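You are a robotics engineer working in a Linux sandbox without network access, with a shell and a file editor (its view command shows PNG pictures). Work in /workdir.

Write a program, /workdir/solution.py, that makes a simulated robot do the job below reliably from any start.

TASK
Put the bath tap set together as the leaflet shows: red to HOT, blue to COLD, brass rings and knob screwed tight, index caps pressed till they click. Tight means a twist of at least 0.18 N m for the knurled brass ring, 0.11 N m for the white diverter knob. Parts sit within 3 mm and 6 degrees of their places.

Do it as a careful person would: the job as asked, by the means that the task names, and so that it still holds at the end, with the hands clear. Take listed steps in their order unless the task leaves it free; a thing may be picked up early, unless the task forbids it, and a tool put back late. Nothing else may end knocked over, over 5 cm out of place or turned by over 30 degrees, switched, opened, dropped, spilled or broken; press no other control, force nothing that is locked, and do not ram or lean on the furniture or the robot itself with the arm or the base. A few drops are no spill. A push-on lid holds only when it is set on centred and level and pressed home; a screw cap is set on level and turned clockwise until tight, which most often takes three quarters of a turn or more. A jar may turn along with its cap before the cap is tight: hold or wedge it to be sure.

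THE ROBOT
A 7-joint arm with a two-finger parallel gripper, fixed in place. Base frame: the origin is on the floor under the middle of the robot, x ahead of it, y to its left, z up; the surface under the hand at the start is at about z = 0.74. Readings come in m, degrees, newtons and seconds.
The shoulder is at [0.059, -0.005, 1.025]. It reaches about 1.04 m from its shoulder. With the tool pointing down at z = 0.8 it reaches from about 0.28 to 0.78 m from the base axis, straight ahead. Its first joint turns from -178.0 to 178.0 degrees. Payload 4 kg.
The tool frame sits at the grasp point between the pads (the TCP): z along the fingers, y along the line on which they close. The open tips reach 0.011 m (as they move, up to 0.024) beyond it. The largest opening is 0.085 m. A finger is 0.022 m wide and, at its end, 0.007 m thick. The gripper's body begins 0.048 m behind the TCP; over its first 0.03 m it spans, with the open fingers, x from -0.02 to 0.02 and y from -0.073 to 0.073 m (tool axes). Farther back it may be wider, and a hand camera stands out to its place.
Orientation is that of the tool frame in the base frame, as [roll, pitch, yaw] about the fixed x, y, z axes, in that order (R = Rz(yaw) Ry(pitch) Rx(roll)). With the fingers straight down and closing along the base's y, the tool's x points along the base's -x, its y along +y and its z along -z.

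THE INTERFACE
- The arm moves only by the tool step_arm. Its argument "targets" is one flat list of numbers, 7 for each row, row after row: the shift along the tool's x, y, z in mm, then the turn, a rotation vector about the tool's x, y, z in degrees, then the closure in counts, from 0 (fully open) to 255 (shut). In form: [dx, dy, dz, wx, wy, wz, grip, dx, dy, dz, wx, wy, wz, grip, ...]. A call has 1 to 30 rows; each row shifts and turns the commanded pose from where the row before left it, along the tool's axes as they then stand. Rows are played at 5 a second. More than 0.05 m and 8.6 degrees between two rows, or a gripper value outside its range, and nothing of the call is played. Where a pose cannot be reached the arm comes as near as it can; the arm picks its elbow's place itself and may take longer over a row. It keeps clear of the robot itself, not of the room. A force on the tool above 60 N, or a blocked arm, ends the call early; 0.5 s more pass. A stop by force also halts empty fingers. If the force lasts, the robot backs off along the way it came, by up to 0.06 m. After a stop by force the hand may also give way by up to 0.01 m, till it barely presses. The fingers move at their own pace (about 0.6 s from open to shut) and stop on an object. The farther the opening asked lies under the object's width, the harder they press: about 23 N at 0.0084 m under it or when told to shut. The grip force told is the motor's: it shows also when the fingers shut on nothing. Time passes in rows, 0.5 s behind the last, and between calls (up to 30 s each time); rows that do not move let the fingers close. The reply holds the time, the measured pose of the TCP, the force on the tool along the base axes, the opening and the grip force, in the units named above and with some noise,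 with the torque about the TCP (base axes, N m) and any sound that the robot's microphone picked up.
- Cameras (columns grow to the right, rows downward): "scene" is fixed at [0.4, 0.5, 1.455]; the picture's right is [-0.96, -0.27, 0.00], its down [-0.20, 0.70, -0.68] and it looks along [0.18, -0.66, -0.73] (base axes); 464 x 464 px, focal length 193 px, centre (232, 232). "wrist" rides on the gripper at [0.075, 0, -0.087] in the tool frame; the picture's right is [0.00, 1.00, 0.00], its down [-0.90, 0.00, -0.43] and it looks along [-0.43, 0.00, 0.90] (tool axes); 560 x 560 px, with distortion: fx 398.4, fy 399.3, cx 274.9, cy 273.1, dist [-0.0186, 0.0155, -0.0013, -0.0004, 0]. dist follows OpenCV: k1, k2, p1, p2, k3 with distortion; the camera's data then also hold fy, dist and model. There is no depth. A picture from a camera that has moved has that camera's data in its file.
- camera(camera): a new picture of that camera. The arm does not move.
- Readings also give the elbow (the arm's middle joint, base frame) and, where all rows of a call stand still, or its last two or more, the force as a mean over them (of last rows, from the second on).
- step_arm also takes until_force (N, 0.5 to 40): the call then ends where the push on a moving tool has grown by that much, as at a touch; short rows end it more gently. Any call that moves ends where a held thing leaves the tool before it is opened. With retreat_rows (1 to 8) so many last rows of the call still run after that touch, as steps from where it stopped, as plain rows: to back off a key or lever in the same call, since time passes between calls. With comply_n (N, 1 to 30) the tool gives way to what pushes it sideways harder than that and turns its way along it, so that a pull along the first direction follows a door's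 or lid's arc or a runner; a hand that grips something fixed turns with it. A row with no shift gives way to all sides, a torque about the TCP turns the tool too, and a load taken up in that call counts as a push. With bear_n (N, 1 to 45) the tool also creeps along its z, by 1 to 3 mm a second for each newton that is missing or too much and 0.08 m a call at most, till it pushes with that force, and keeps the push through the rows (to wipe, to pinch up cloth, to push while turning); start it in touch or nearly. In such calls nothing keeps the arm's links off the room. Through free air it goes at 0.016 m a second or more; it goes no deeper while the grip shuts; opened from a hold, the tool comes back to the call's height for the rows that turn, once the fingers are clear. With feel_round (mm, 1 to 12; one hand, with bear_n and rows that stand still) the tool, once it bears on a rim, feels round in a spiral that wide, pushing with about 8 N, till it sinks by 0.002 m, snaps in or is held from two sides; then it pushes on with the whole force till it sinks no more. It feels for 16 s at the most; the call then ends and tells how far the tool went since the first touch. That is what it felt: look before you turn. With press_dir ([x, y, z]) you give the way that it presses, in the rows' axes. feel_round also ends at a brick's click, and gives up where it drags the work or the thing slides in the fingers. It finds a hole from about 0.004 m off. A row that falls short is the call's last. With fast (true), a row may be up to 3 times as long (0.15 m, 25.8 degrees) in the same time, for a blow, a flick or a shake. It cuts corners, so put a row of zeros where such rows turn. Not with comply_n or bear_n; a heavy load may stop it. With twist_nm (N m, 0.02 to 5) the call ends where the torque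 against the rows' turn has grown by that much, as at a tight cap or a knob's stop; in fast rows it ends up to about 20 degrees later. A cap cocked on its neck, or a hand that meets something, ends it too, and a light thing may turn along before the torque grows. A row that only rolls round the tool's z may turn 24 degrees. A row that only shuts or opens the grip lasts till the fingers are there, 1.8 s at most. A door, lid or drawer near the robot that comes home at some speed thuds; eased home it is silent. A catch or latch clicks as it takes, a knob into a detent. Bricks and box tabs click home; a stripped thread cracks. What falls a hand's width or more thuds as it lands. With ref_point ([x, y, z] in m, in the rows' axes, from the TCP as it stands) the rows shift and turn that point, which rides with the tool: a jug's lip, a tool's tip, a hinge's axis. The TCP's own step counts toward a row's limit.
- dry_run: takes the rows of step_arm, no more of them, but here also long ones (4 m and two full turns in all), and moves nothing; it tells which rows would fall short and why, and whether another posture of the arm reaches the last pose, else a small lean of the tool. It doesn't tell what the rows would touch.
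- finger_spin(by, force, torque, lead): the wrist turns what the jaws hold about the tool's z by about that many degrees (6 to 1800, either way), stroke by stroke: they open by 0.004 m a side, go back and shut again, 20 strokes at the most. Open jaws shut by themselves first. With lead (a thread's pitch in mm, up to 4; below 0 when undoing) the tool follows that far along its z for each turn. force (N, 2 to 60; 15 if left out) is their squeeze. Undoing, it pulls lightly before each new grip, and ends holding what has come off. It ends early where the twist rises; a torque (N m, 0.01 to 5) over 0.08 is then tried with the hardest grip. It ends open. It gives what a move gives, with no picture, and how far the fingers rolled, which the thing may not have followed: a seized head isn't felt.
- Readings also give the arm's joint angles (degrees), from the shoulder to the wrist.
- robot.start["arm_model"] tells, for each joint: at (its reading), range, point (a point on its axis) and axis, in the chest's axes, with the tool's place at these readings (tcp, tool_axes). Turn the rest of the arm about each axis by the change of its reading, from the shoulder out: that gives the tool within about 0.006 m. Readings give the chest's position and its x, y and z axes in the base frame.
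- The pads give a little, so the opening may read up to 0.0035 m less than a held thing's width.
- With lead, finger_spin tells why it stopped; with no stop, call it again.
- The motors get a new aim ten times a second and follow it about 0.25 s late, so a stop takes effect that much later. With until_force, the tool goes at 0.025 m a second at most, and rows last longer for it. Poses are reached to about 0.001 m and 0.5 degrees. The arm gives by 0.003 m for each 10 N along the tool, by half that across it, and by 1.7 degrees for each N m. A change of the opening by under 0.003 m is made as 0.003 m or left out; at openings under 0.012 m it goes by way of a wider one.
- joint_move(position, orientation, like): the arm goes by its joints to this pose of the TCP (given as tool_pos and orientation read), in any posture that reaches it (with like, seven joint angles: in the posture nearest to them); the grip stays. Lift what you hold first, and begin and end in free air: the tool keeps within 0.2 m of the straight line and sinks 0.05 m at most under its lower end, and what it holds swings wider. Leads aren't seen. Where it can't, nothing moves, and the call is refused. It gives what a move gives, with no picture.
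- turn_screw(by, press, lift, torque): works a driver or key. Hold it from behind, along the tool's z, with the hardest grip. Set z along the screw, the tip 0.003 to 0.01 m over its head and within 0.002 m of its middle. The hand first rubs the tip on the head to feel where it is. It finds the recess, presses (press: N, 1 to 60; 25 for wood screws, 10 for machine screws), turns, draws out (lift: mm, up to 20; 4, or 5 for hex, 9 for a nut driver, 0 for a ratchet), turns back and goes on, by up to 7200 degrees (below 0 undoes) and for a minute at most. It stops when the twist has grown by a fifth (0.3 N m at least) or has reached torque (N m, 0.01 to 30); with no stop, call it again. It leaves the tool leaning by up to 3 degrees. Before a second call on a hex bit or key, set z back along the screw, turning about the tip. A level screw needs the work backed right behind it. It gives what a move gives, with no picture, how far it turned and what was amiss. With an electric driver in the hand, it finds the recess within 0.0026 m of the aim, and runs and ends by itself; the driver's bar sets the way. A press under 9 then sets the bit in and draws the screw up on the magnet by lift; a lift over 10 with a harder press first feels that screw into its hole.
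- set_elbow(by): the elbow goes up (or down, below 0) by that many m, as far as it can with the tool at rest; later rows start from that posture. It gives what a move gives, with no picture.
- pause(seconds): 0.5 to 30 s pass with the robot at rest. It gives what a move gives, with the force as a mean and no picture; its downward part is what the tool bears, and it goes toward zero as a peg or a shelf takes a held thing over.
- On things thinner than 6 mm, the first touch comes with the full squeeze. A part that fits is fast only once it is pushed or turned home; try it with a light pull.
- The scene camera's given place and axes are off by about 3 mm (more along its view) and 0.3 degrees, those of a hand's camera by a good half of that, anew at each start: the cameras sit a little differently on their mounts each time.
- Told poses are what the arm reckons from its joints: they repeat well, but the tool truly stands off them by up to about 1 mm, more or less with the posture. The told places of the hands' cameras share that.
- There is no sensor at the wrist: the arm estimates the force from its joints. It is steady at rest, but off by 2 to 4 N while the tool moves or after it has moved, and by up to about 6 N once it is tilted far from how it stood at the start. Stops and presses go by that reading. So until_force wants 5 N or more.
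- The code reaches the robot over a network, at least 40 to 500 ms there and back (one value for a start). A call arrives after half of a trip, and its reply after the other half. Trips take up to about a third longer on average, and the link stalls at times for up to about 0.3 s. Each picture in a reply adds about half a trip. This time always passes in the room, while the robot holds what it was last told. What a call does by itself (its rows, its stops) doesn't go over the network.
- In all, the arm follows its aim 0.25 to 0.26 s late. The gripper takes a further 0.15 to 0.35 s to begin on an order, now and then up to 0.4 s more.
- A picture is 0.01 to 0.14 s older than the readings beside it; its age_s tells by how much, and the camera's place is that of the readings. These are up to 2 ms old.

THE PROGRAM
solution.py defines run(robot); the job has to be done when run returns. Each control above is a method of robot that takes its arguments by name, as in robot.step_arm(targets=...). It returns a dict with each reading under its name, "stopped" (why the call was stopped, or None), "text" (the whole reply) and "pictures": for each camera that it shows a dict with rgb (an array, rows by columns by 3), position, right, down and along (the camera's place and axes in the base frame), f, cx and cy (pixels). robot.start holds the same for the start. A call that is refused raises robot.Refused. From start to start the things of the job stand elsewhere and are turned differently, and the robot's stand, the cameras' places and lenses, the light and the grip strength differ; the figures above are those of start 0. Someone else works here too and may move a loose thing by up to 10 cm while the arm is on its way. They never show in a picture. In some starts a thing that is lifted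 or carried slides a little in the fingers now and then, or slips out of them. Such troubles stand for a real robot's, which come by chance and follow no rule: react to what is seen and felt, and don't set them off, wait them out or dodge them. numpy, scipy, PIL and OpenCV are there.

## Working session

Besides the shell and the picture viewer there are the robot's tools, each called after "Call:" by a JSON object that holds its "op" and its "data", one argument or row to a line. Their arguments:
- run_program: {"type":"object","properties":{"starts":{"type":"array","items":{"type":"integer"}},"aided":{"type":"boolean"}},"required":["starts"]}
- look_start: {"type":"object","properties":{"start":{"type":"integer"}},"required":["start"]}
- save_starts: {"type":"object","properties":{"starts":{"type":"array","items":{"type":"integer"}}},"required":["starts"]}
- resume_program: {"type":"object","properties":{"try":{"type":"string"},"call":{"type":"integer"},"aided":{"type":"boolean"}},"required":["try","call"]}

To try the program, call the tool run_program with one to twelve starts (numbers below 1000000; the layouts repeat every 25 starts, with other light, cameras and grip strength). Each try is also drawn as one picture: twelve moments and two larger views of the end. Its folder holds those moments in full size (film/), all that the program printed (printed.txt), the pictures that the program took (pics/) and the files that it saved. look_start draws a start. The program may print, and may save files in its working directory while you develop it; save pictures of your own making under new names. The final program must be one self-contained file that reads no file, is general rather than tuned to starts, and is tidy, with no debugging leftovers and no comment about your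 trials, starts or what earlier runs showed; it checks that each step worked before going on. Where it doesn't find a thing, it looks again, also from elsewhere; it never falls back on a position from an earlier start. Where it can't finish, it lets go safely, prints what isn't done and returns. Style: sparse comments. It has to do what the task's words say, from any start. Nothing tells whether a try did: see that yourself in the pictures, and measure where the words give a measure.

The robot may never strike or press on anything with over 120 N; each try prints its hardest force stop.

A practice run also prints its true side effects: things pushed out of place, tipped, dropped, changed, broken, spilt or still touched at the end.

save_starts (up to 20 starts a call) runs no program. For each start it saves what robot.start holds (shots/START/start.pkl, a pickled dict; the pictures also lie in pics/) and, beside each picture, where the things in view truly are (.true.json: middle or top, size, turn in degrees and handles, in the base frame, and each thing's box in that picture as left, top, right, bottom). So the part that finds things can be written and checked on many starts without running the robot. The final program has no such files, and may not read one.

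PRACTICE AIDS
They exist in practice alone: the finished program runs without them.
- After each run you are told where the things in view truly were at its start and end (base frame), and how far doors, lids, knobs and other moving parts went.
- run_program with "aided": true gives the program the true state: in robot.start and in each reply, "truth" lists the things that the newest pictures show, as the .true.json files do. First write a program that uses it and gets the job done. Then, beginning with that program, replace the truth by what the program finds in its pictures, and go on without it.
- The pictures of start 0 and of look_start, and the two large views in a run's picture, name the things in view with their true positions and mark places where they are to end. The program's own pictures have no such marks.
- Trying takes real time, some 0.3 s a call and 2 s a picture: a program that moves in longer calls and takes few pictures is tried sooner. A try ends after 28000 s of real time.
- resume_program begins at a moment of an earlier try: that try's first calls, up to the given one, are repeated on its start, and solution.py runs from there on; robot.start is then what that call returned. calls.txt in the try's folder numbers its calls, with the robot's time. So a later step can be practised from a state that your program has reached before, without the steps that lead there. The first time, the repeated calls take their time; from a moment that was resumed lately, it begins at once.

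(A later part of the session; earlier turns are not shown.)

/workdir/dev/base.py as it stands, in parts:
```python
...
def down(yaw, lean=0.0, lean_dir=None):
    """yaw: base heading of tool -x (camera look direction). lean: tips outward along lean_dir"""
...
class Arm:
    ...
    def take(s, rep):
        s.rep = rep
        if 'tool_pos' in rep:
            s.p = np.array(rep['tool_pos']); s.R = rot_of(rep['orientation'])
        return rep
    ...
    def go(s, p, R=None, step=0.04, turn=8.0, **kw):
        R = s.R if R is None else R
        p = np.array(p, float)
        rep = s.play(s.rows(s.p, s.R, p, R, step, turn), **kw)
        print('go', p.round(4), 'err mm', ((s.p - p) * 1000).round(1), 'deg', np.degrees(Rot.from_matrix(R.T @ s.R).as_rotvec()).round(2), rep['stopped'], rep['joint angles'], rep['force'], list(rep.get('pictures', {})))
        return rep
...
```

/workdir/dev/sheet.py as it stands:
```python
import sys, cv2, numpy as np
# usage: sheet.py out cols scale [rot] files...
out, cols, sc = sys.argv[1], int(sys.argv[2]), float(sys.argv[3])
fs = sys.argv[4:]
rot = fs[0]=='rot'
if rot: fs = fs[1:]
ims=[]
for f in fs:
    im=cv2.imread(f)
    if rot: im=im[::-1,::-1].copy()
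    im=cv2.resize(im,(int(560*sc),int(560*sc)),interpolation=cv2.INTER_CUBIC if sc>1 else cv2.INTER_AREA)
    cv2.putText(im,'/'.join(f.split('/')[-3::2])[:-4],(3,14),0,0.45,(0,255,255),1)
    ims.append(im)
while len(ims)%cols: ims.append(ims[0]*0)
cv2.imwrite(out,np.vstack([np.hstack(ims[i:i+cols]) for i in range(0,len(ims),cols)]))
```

```bash
cd /workdir; cat dev/base.py > solution.py; cat >> solution.py <<'EOF'
import pickle
def run(robot):
    a = Arm(robot)
    log = []
    def shot(tag):
        r = robot.camera(camera='wrist')
        log.append(dict(tag=tag, pic=r['pictures']['wrist'], p=a.p.copy(), R=a.R.copy(), q=a.rep['joint angles'], truth=r.get('truth')))
    R = down(22+180, 15, 22)
    rpy = Rot.from_matrix(R).as_euler('xyz', degrees=True)
    rep = a.take(robot.joint_move(position=[0.52,0.22,1.02], orientation=list(rpy), like=[-22,25,0,75,0,70,0]))
    print(rep['text'])
    shot('first')
    B = np.array([0.648,0.254,0.83])
    def view(T, dist, yaw, lean, ld, off=0):
        R = down(yaw, lean, ld)
        v = np.array([-0.0743-off,0,0.088+0.06]); v/=np.linalg.norm(v)
        cam = np.array(T) - R@v*dist
        a.go(cam - R@np.array([0.0743,0,-0.088]), R); shot('v')
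    for yaw,lean,ld in ((202,25,22),(202,0,22),(160,0,22),(112,0,22),(70,0,22),(112,25,22),(202,45,22),(250,0,22),(292,0,22),(292,25,22),(330,0,22),(292,0,22),(202,25,22)):
        view(B,0.24,yaw,lean,ld)
    # close views of the hot socket and pin
    H = np.array([0.634,0.327,0.835])
    for yaw in (202,112,60):
        view(H,0.17,yaw,0,22)
    a.go(a.p+[0,0,0.03]); 
    view(B,0.24,150,10,22)
    view(B,0.19,202,0,22)
    a.go(a.p+[0,0,0.03]); 
    for T in ([0.60,0.49,0.77],):
        view(T,0.28,220,25,40)
        view(T,0.2,220,25,40)
        view(T,0.2,130,25,40)
        view(T,0.2,220,60,40)
    a.go(a.p+[0,0,0.1])
    for T in ([0.458,0.399,0.75],[0.462,0.13,0.748],[0.564,-0.075,0.762],[0.63,-0.011,0.756],[0.70,0.03,0.77]):
        az = np.degrees(np.arctan2(T[1],T[0]))
        view(T,0.28,az+180,20,az)
        view(T,0.19,az+180,20,az)
        view(T,0.19,az+90,20,az)
        view(T,0.19,az+60,35,az)
        a.go(a.p+[0,0,0.08])
    print(a.rep['text'])
    pickle.dump(log, open('log.pkl','wb'))
EOF
```

```text
(no output)
```

Call:
{"op": "run_program", "data": {
  "starts": [1],
  "aided": true
}}

```text
start 1: the program ran to its end; ended at 119 s after 94 calls; force stops 0; side effects: none; picture: runs/004_start1/film.png
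truly, at the start (base frame, m): bath tap body middle [0.609, 0.246, 0.802], turned -79.0 degrees; red tap cartridge middle [0.652, 0.483, 0.788], turned 40.0 degrees; chrome shroud middle [0.556, 0.511, 0.765], turned -79.0 degrees; cross handle middle [0.558, 0.436, 0.762], turned -84.0 degrees; blue tap cartridge middle [0.739, 0.1, 0.788], turned -25.0 degrees; chrome shroud middle [0.694, -0.008, 0.765], turned 28.0 degrees; cross handle middle [0.645, 0.07, 0.762], turned -34.0 degrees; black diverter collar middle [0.462, 0.13, 0.748], turned -118.0 degrees; knurled brass ring middle [0.629, 0.542, 0.761], turned 78.0 degrees; red index cap middle [0.458, 0.399, 0.75], turned -84.0 degrees; knurled brass ring middle [0.78, -0.011, 0.761], turned 39.0 degrees; blue index cap middle [0.63, -0.011, 0.756], turned -123.0 degrees; white diverter knob middle [0.564, -0.075, 0.762], turned 53.0 degrees; green work board middle [0.619, 0.248, 0.745], turned -79.0 degrees
truly, at the end (base frame, m): bath tap body middle [0.609, 0.246, 0.802], turned -79.0 degrees; red tap cartridge middle [0.652, 0.483, 0.788], turned 40.0 degrees; chrome shroud middle [0.556, 0.511, 0.765], turned -79.0 degrees; cross handle middle [0.558, 0.436, 0.762], turned -84.0 degrees; blue tap cartridge middle [0.739, 0.1, 0.788], turned -25.0 degrees; chrome shroud middle [0.694, -0.008, 0.765], turned 28.0 degrees; cross handle middle [0.645, 0.07, 0.762], turned -34.0 degrees; knurled brass ring middle [0.629, 0.542, 0.761], turned 78.0 degrees; knurled brass ring middle [0.78, -0.011, 0.761], turned 39.0 degrees; blue index cap middle [0.63, -0.011, 0.756], turned -123.0 degrees; white diverter knob middle [0.564, -0.075, 0.762], turned 53.0 degrees; folded pyjama top middle [0.706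, -0.208, 0.771], turned -77.0 degrees; folded pyjama top middle [0.715, -0.202, 0.75], turned -80.0 degrees; green work board middle [0.619, 0.248, 0.745], turned -79.0 degrees; tap leaflet middle [0.855, 0.318, 0.873], turned -80.0 degrees
 -1.9, 0.7] []
go [ 0.5465 -0.0727  0.8426] err mm [0.3 1.5 0.3] deg [-0.14  0.4   0.12] None [-44.6, 42.2, -54.0, 114.8, 71.7, 35.7, -63.0] [1.0, -0.4, 1.8] []
go [ 0.5348 -0.0822  0.8389] err mm [ 0.3 -1.2 -0.2] deg [-0.4   0.   -0.29] None [-35.9, 34.5, -35.3, 116.3, 55.0, 22.9, -137.7] [0.2, -1.0, 1.0] []
go [ 0.5118 -0.0776  0.8259] err mm [-0.2  0.2  0.4] deg [ 0.17 -0.28  0.19] None [6.1, 31.9, 23.5, 138.0, 31.3, -27.5, -150.4] [3.9, -2.1, 2.3] []
go [ 0.5116 -0.0774  0.9063] err mm [-0.3  0.2  0.5] deg [ 0.    0.09 -0.05] None [-7.2, 16.1, 5.1, 132.8, 43.7, -5.6, -160.8] [3.4, -1.5, 0.9] []
go [ 0.6227 -0.0109  0.926 ] err mm [ 0.3  0.3 -1. ] deg [-0.33 -0.2   0.09] None [-38.3, 45.6, -65.5, 94.9, 59.4, 54.7, -46.0] [1.1, -0.8, 1.3] []
go [ 0.6123 -0.0107  0.8366] err mm [ 0.1 -0.3 -0.1] deg [ 0.17 -0.1  -0.19] None [-36.0, 51.0, -58.0, 102.9, 71.4, 44.3, -57.0] [1.6, -2.2, 1.3] []
go [ 0.6018 -0.0215  0.8329] err mm [ 0.9  0.2 -0.4] deg [0.5  0.03 0.09] None [-29.5, 42.6, -41.1, 105.9, 60.0, 30.6, -140.3] [1.6, -1.6, 2.3] []
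go [ 0.5784 -0.0196  0.8199] err mm [-0.5 -0.2  0.1] deg [-0.02 -0.01  0.44] None [15.7, 36.4, 25.6, 127.1, 41.6, -22.2, -165.0] [3.2, -0.7, 1.0] []
go [ 0.5779 -0.0198  0.9   ] err mm [ 0.3  0.1 -1.1] deg [-0.03  0.12 -0.19] None [-4.4, 23.0, -1.8, 122.6, 35.6, -0.6, -154.1] [2.5, -1.8, 0.3] []
go [0.6927 0.0297 0.94  ] err mm [-0.4 -0.2  0.7] deg [ 0.18 -0.2   0.05] None [-27.6, 50.0, -61.7, 78.5, 55.8, 60.4, -36.8] [0.7, -1.5, 0.5] []
go [0.6823 0.0292 0.8506] err mm [ 0.4  0.9 -0.5] deg [-0.01  0.3  -0.51] None [-26.7, 54.3, -55.3, 87.8, 64.2, 48.6, -45.7] [1.6, -1.7, 0.7] []
go [0.6725 0.0179 0.8469] err mm [ 0.1 -1.1  0.9] deg [-0.2   0.28  0.49] None [-20.7, 46.7, -38.0, 90.0, 47.3, 37.9, -126.0] [1.8, -0.8, 1.3] []
go [0.649  0.0183 0.8339] err mm [0.1 0.4 0.6] deg [ 0.04 -0.34 -0.3 ] None [5.5, 37.1, 6.1, 113.0, 39.6, -6.8, -159.7] [1.9, -1.6, 0.7] []
go [0.6491 0.0187 0.9145] err mm [-0.1 -0.1 -0.3] deg [0.03 0.05 0.08] None [-7.5, 28.7, -12.1, 108.7, 31.8, 9.3, -148.4] [2.5, -2.1, 2.3] []
time_s: 119.0
tool_pos: [0.649, 0.0186, 0.9142]
orientation: [-148.6, 16.8, -112.5]
force: [2.5, -2.1, 2.3]
ft_torque: [0.31, 0.14, 0.34]
gripper_width: 0.0851
finger_force: 0.1
joint angles: [-7.5, 28.7, -12.1, 108.7, 31.8, 9.3, -148.4]
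elbow: [0.258, -0.0322, 1.3949]
joints allow a turn about the tool's z of: [120.0, -360.0]
chest position: [-0.0002, 0.0001, 1.0249]
chest axes: [[1.0, 0.0, 0.0], [0.0, 1.0, 0.0], [0.0, 0.0, 1.0]]
```

```bash
cd /workdir; ls runs/004_start1; head -c 6000 runs/004_start1/printed.txt; P=runs/004_start1/pics; python3 dev/sheet.py v/a.png 5 0.7 $(ls $P/*wrist.png | sed -n 2,21p);  python3 dev/sheet.py v/b.png 5 0.7 $(ls $P/*wrist.png | sed -n 22,46p)
```

```text
calls.txt
film
film.png
log.pkl
pics
printed.txt
solution.py
time_s: 8.7
tool_pos: [0.5205, 0.2201, 1.0201]
orientation: [180.0, -15.2, 22.1]
force: [0.2, -3.1, 1.0]
ft_torque: [0.54, 0.01, 0.13]
gripper_width: 0.0851
finger_force: 0.1
joint angles: [8.2, 20.5, -24.9, 90.4, 12.9, 56.3, -14.4]
elbow: [0.204, 0.0151, 1.4197]
chest position: [-0.0002, 0.0001, 1.0249]
chest axes: [[1.0, 0.0, 0.0], [0.0, 1.0, 0.0], [0.0, 0.0, 1.0]]
go [0.6265 0.2453 0.9587] err mm [-0.1 -0.2 -0.6] deg [-0.06 -0.6  -0.09] None [9.9, 32.3, -21.8, 87.3, 21.2, 39.3, -17.8] [1.2, -2.7, 1.2] []
go [0.6789 0.2665 0.9565] err mm [-0.7  0.2  1.3] deg [0.2 0.5 0.2] None [20.9, 58.4, -10.1, 28.3, 8.5, 93.1, -3.9] [0.2, 0.0, 2.7] []
go [0.6794 0.2426 0.9565] err mm [ 0.6 -0.5  0. ] deg [0.2 0.  0.3] None [20.1, 56.6, -4.0, 31.9, 3.2, 91.4, -42.6] [0.2, -0.8, 0.2] []
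go [0.6605 0.2231 0.9565] err mm [-0.   0.7 -0.7] deg [-0.1  0.2 -0.3] None [21.9, 51.1, 4.4, 43.2, -3.2, 85.9, -86.6] [0.3, 0.2, 0.7] []
go [0.6366 0.2226 0.9565] err mm [-0.2 -1.  -0.4] deg [ 0.   0.1 -0.1] None [26.1, 47.0, 13.0, 51.9, -9.5, 82.0, -125.8] [0.7, -1.1, 1.0] []
go [0.6109 0.203  0.9446] err mm [-0.  -0.1  0.6] deg [ 0.1   0.18 -0.08] None [19.5, 27.4, -0.2, 96.0, -1.5, 31.6, -86.5] [0.8, -2.0, 0.5] []
go [0.587  0.2293 0.943 ] err mm [ 0.2 -0.5  0.3] deg [ 0.27 -0.1  -0.07] None [39.0, 23.5, 19.8, 120.0, 41.2, -10.0, -45.4] [2.9, -1.2, 0.0] []
go [0.6594 0.2854 0.9565] err mm [ 0.6  0.2 -0.2] deg [0.4 0.2 0.3] None [14.8, 62.3, -51.2, 30.6, 43.6, 96.8, 31.3] [0.1, -1.9, 1.4] []
go [0.6355 0.2849 0.9565] err mm [-0.3  0.3  0. ] deg [-0.3 -0.4 -0.3] None [10.9, 59.9, -58.0, 41.9, 47.9, 93.8, 66.9] [1.1, -0.5, 0.7] []
go [0.5859 0.2649 0.9446] err mm [-0.6  0.3  0.6] deg [ 0.   -0.31  0.19] None [-7.3, 41.9, -60.5, 94.0, 60.2, 50.3, 38.0] [2.2, -0.9, 1.0] []
go [0.6191 0.2707 0.9565] err mm [ 0.2 -0.1  0. ] deg [ 0.1  0.5 -0.1] None [6.1, 60.2, -66.3, 48.3, 52.3, 94.2, 100.7] [-0.8, -0.6, 1.1] []
go [0.6355 0.2849 0.9565] err mm [ 0.1  1.  -1.3] deg [ 0.2 -0.1  0.1] None [10.9, 60.9, -60.1, 40.9, 49.5, 94.9, 66.4] [-0.8, -1.2, 1.4] []
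go [0.6265 0.2453 0.9587] err mm [-0.5 -0.9  0.8] deg [0.02 0.1  0.18] None [-3.1, 37.4, -44.8, 87.6, 42.6, 44.5, -33.8] [2.0, -1.9, 1.3] []
go [0.6358 0.3277 0.8989] err mm [ 0.2  0.2 -0. ] deg [-0.1 -0.   0. ] None [18.2, 61.7, -40.9, 40.6, 35.4, 85.9, -21.5] [-0.4, -1.1, 0.9] []
go [0.6347 0.3252 0.8989] err mm [-0.   0.1 -0. ] deg [0.3 0.1 0.1] None [21.0, 58.6, -27.5, 42.7, 23.6, 82.3, -107.6] [0.2, 0.3, 1.2] []
go [0.633  0.3253 0.8989] err mm [ 0.3  0.1 -0.5] deg [-0.1  0.1 -0.3] None [23.5, 57.6, -18.9, 42.6, 15.9, 81.7, -156.0] [-1.8, -0.2, 0.0] []
go [0.6333 0.3254 0.9284] err mm [ 0.3 -0.3  0.1] deg [ 0.  -0.1 -0.1] None [24.0, 56.7, -18.6, 38.8, 15.4, 86.2, -155.1] [-1.5, 0.2, -0.6] []
go [0.6563 0.229  0.9581] err mm [-0.6  0.3  1. ] deg [-0.01 -0.24  0.01] None [4.0, 47.0, -38.5, 61.0, 30.1, 70.7, -68.3] [-0.1, -0.2, 1.1] []
go [0.6581 0.2581 0.9118] err mm [ 0.6 -0.7 -0.7] deg [-0.2 -0.1 -0.1] None [9.9, 60.4, -45.4, 43.7, 38.5, 86.5, -17.3] [-0.3, -0.5, 2.4] []
go [0.6587 0.2574 0.9411] err mm [-0.7  0.2 -0.1] deg [ 0.  -0.   0.1] None [11.0, 59.1, -45.1, 39.9, 37.6, 90.5, -16.0] [-0.8, -1.1, 1.3] []
go [0.5831 0.4758 0.9387] err mm [ 0.9 -0.1  0.6] deg [-0.44  0.1   0.09] None [21.6, 50.8, -47.0, 67.8, 49.7, 53.7, -32.3] [2.0, -1.8, 0.7] []
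go [0.5813 0.4743 0.8588] err mm [-0.7  0.3 -0.2] deg [ 0.4  0.1 -0. ] None [22.2, 54.7, -41.9, 74.5, 53.5, 42.9, -37.5] [0.8, -0.4, 0.0] []
go [0.5805 0.4535 0.8522] err mm [-0.6  0.6 -0.4] deg [-0.1   0.18  0.14] None [29.2, 48.8, -22.7, 78.6, 33.0, 33.2, -115.4] [1.9, -1.5, -0.1] []
go [0.5457 0.4444 0.8287] err mm [-0.3  0.9  1.8] deg [ 0.12  0.2  -0.3 ] None [86.4, 75.1, 68.3, 118.9, 24.4, -60.2, -75.2] [3.9, -2.1, 0.2] []
go [0.5454 0.4453 0.9305] err mm [ 1.5 -1.8 -1.5] deg [-0.03 -0.    0.25] None [88.7, 61.1, 75.2, 118.5, 40.3, -54.1, -78.9] [3.3, -1.7, -0.4] []
go [0.4525 0.3942 0.92  ] err mm [ 0.4 -0.5  0.7] deg [-0.15 -0.1  -0.13] None [90.3, 49.7, 80.0, 99.7, 114.5, -61.7, -132.8] [2.0, -0.2, 2.0] []
go [0.4447 0.3874 0.8306] err mm [-1.   1.5 -0.3] deg [ 0.41 -0.1  -0.04] None [87.7, 55.7, 71.7, 107.3, 101.8, -53.7, -122.2] [1.2, -1.4, -0.2] []
go [0.4441 0.3724 0.8269] err mm [0.8 5.  0.8] deg [ -0.13  -0.21 -32.97] None [90.2, 66.8, 85.9, 108.8, 93.2, -69.0, -175.3] [1.5, -1.4, 0.8] []
go [0.4255 0.3581 0.8139] err mm [18.3 18.8 13.9] deg [-15.27  -0.54 -61.97] None [90.8, 69.2, 88.6, 109.7, 90.9, -71.9, -175.0] [0.6, -0.7, 0.4] []
go [0.4438 0.3769 0.9078] err mm [ -0.7   1.1 -74.7] deg [-0.   -0.1   0.03] None [91.0, 70.1, 90.6, 109.4, 90.9, -74.0, -175.6] [1.2, -0.7, 0.0] []
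go [0.455 0.128 0.918] err mm [ 0.5 -0.5  0.1] deg [0.19 0.3  0.01] None [76.9, 53.8, 104.7, 125.4, 108.2, -72.4, -109.7] [0.6, -1.5, 0.1] []
go [0.445  0.1252 0.8286] err mm [-0.1 -0.1 -0.8] deg [-0.07  0.   -0.08] None [71.9, 61.8, 92.6, 133.9, 91.9, -68.5, -98.1] [1.5, -1.9, 1.4] []
go [0.438  0.1119 0.8249] err mm [ 0.1 -0.1 -0.5] deg [ 0.25 -0.05 -7.42] None [62.2, 38.1, 65.3, 135.9, 91.7, -36.2, -175.9] [0.6, -0.7, 0.8] []
go [0.4151 0.107  0.8119] err mm [11.4  2.2  6. ] deg [ -7.22   1.29 -18.02] None [31.4, 27.1, 21.5, 144.8, 32.7, -21.7, -134.0] [0.7, -0.5, 1.8] []
go [0.4265 0.1092 0.8979] err mm [0.  0.2 0.5] deg [0. 0. 0.] None [-5.0, 11.4, -23.0, 137.7, 41.0, 5.2, -142.3] [2.7, -1.8, -0.2] []
go [ 0.5568 -0.074   0.932 ] err mm [-1.  -0.6 -0.1] deg [ 0.19 -0.2   0.02] None [-52.1, 37.9, -66.9, 105.9, 54.8, 48.3, -46.0] [1.3, -1.9, 0.7] []
go [ 0.5465 -0.0727  0.8426] err mm [0.3 1.5 0.3] deg [-0.14  0.4   0.12] None [-44.6, 42.2, -54.0, 114.8, 71.7, 35.7, -63.0] [1.0, -0.4, 1.8] []
go [ 0.5348 -0.0822  0.8389] err mm [ 0.3 -1.2 -0.2] deg [-0.4   0.   -0.29] None [-35.9, 34.5, -35.3, 116.3, 55.0, 22.9, -137.7] [0.2, -1.0, 1.0] []
go [ 0.5118 -0.0776  0.8259] err mm [-0.2  0.2  0.4] deg [ 0.17 -0.28  0.19] None [6.1, 31.9, 23.5, 138.0, 31.3, -27.5, -150.4] [3.9, -2.1, 2.3] []
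go [ 0.5116 -0.0774  0.9063] err mm [-0.3  0
```

View /workdir/v/a.png

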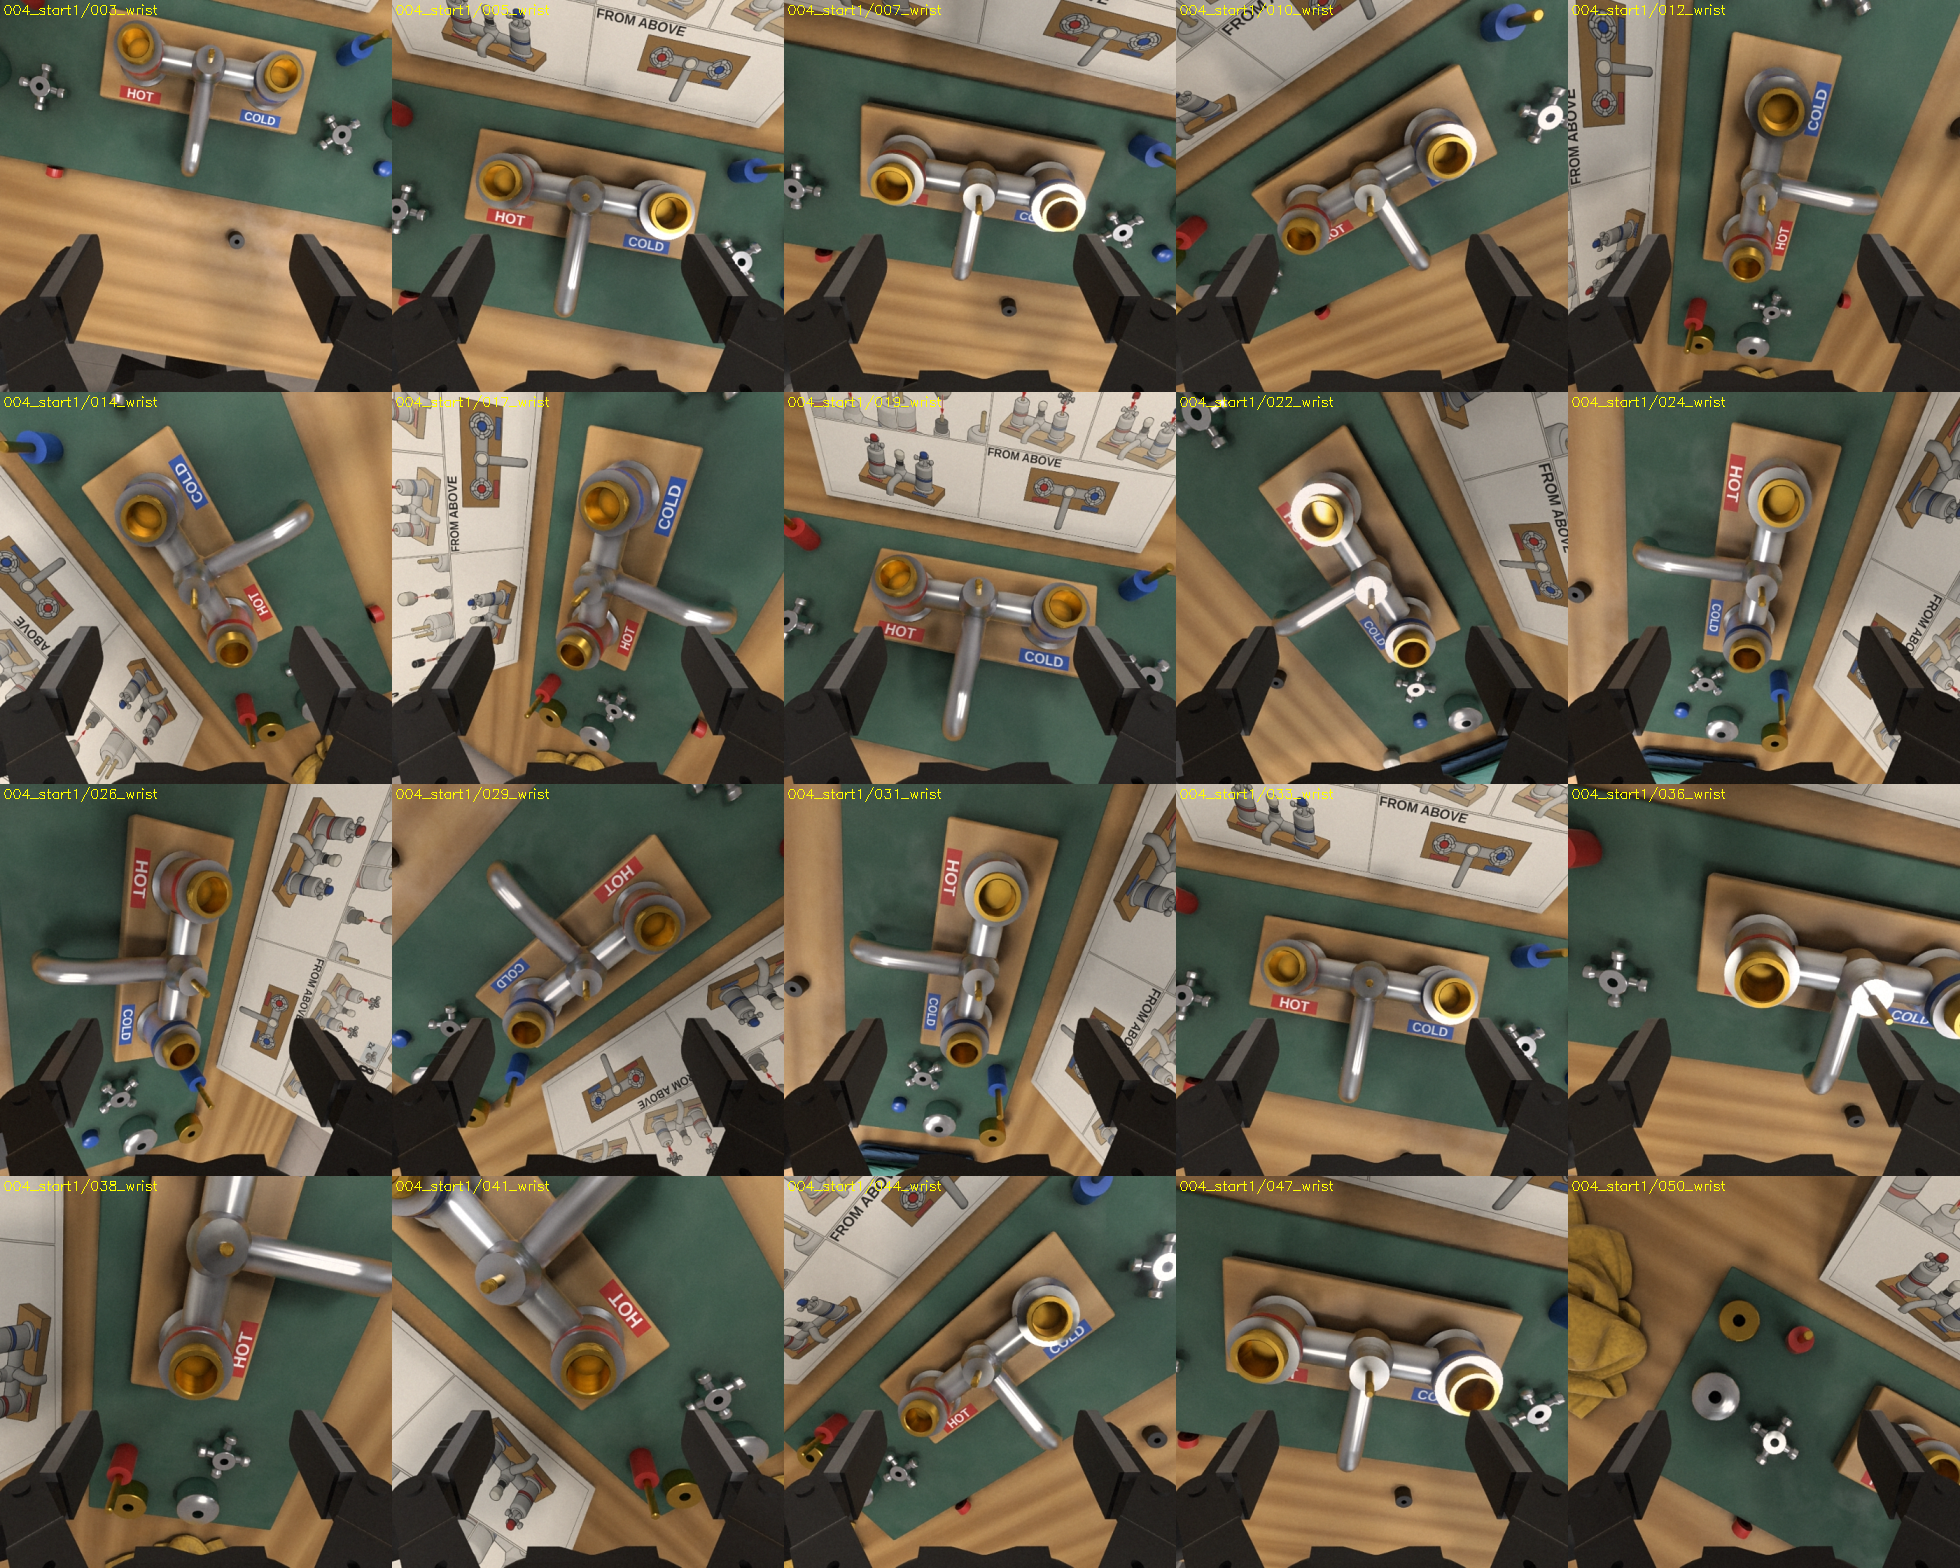

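View /workdir/v/b.png

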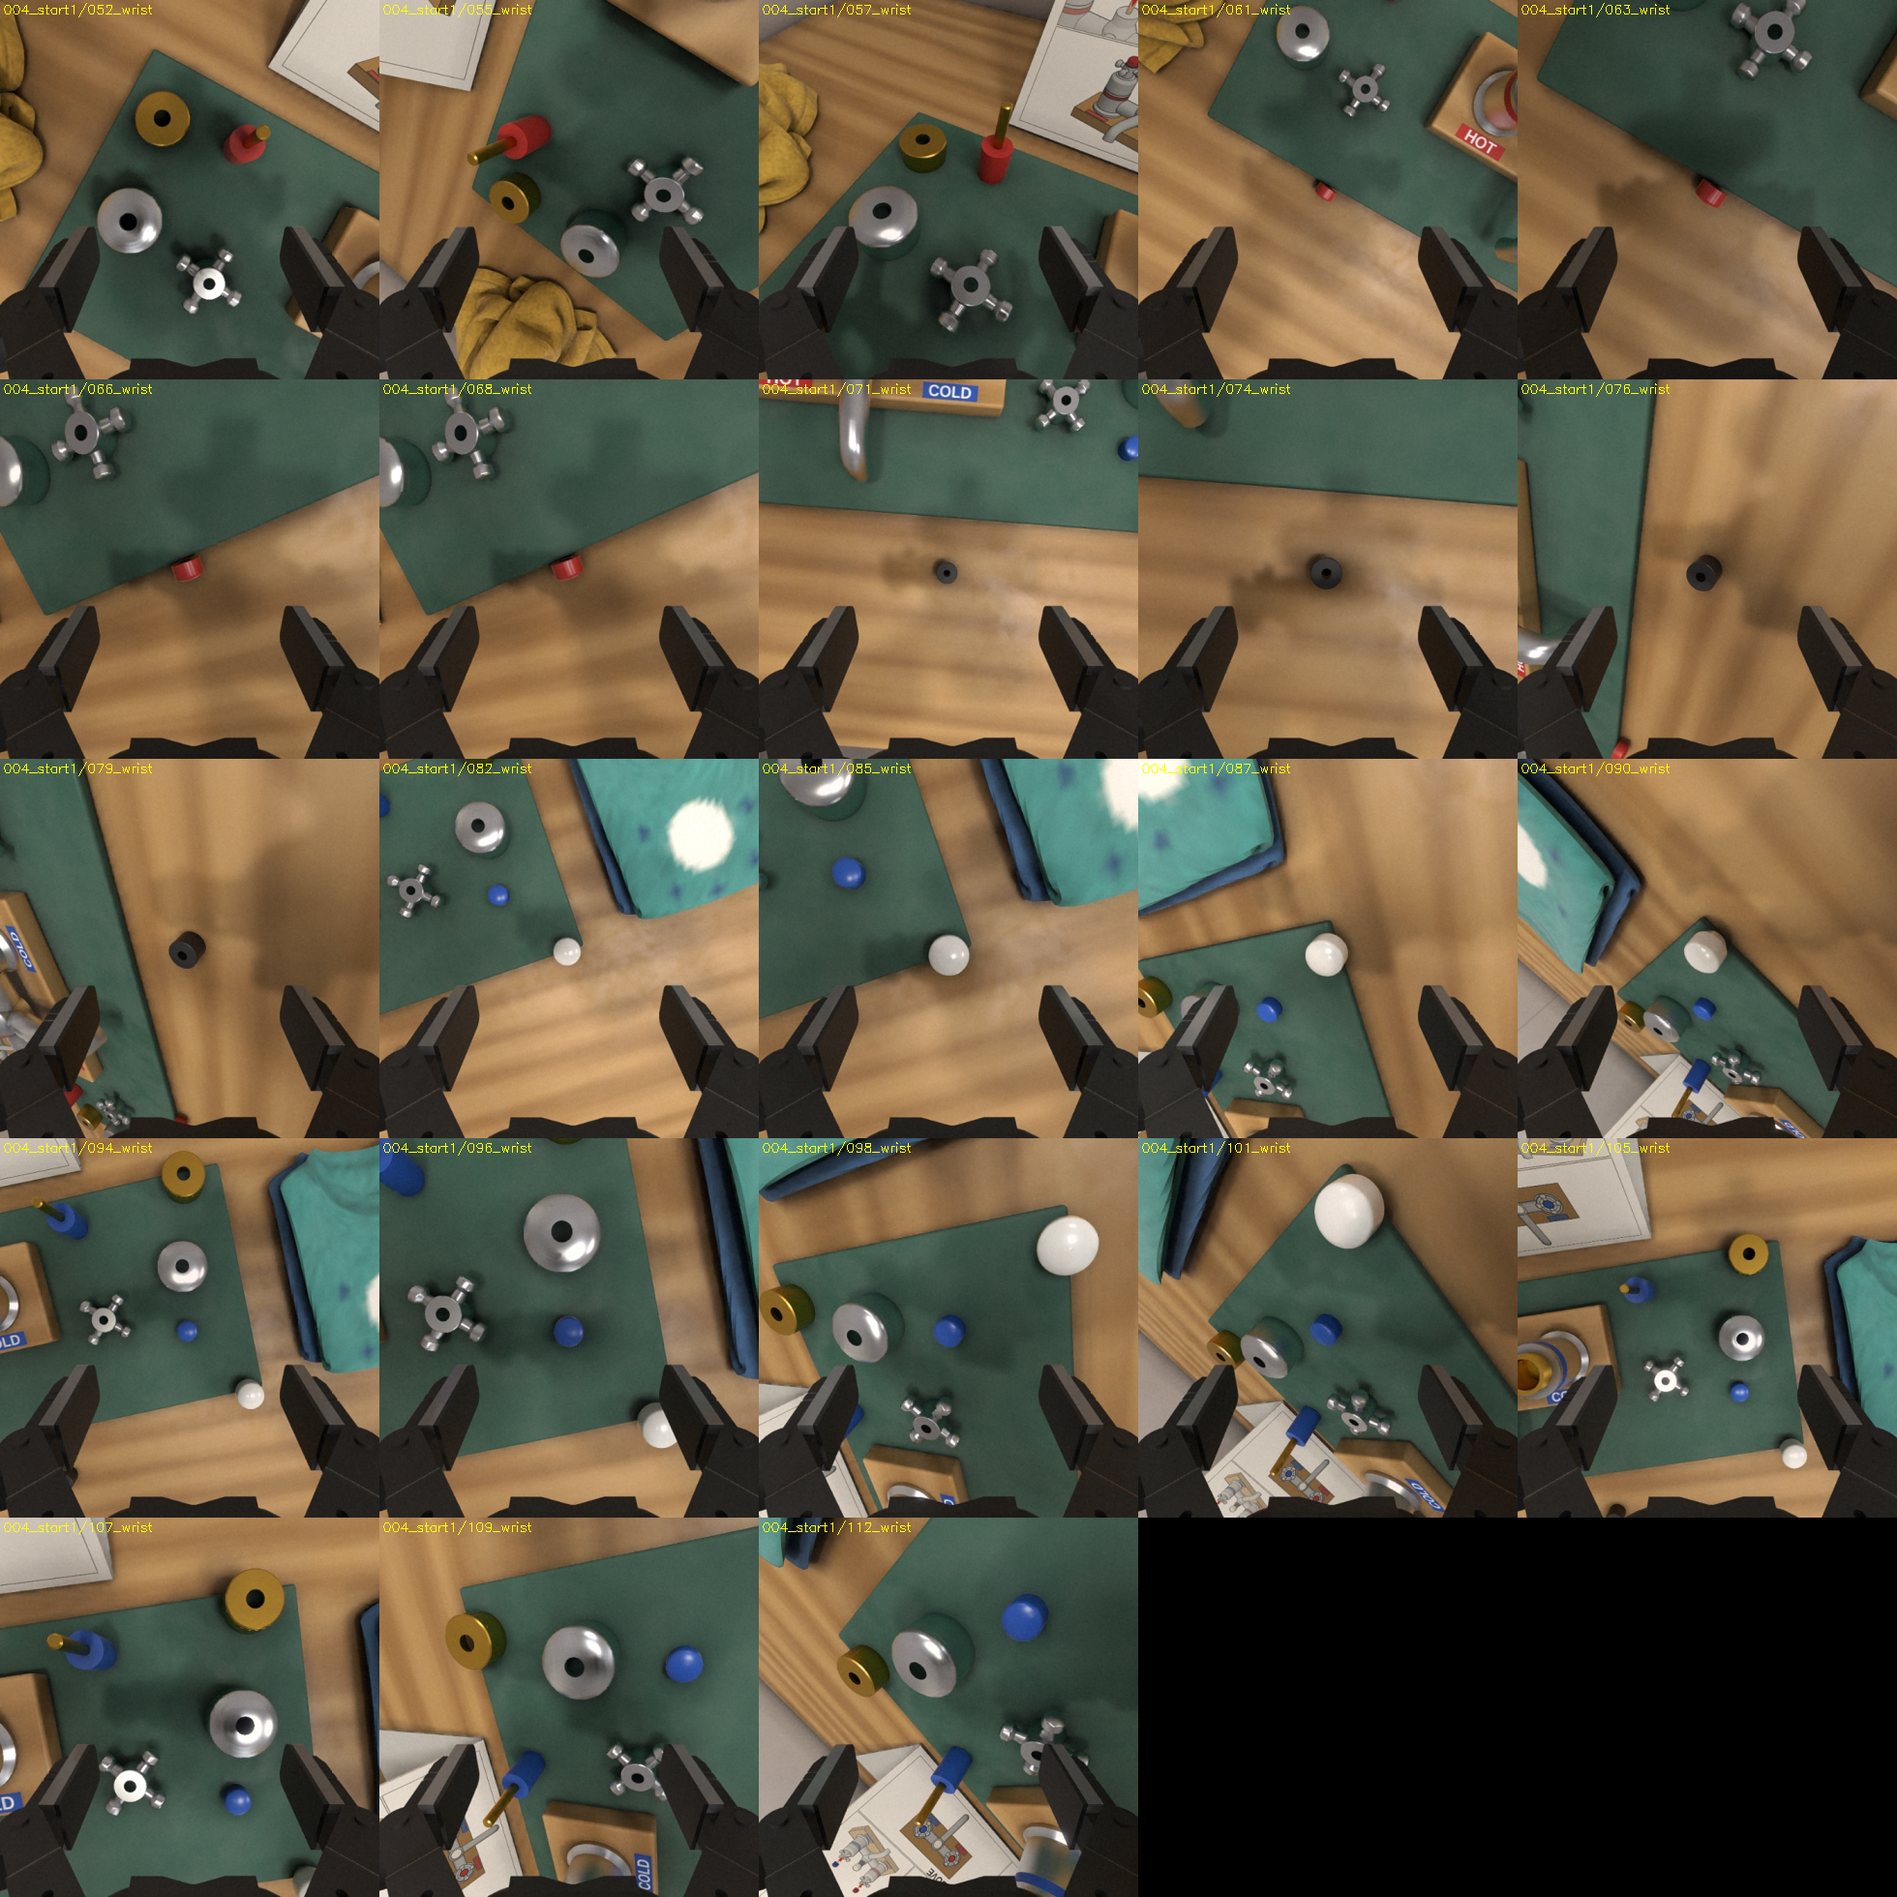

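```bash
cd /workdir; cat > dev/crop.py <<'EOF'
import sys, cv2, numpy as np
def crop(f,x,y,h,size=450,gain=1.3):
    im=cv2.imread(f) if isinstance(f,str) else f
    s=size/(2*h)
    M=np.array([[s,0,-(x-h)*s],[0,s,-(y-h)*s]])
    return np.clip(cv2.warpAffine(im,M,(size,size),flags=cv2.INTER_CUBIC)*gain,0,255).astype(np.uint8)
def grid(ims,cols,out):
    ims=list(ims)
    while len(ims)%cols: ims.append(ims[0]*0)
    cv2.imwrite(out,np.vstack([np.hstack(ims[i:i+cols]) for i in range(0,len(ims),cols)]))
EOF
python3 - <<'EOF'
import sys; sys.path.insert(0,'dev')
from crop import *
P='runs/004_start1/pics/%03d_wrist.png'; Q='runs/003_start1/pics/%03d_wrist.png'
L=[(P%57,243,215,55),(P%57,352,205,75),(P%57,187,325,65),(P%57,313,418,75),
(P%112,245,215,70),(P%112,155,230,55),(P%112,392,148,45),(P%101,312,110,70),
(P%90,277,285,45),(P%79,277,283,40),(P%66,277,278,35),(P%63,283,285,35),
(Q%24,383,290,70),(Q%24,278,310,60),(P%41,280,275,70),(P%36,415,270,70)]
grid([crop(*l) for l in L],4,'v/a.png')
EOF
```

```text
(no output)
```

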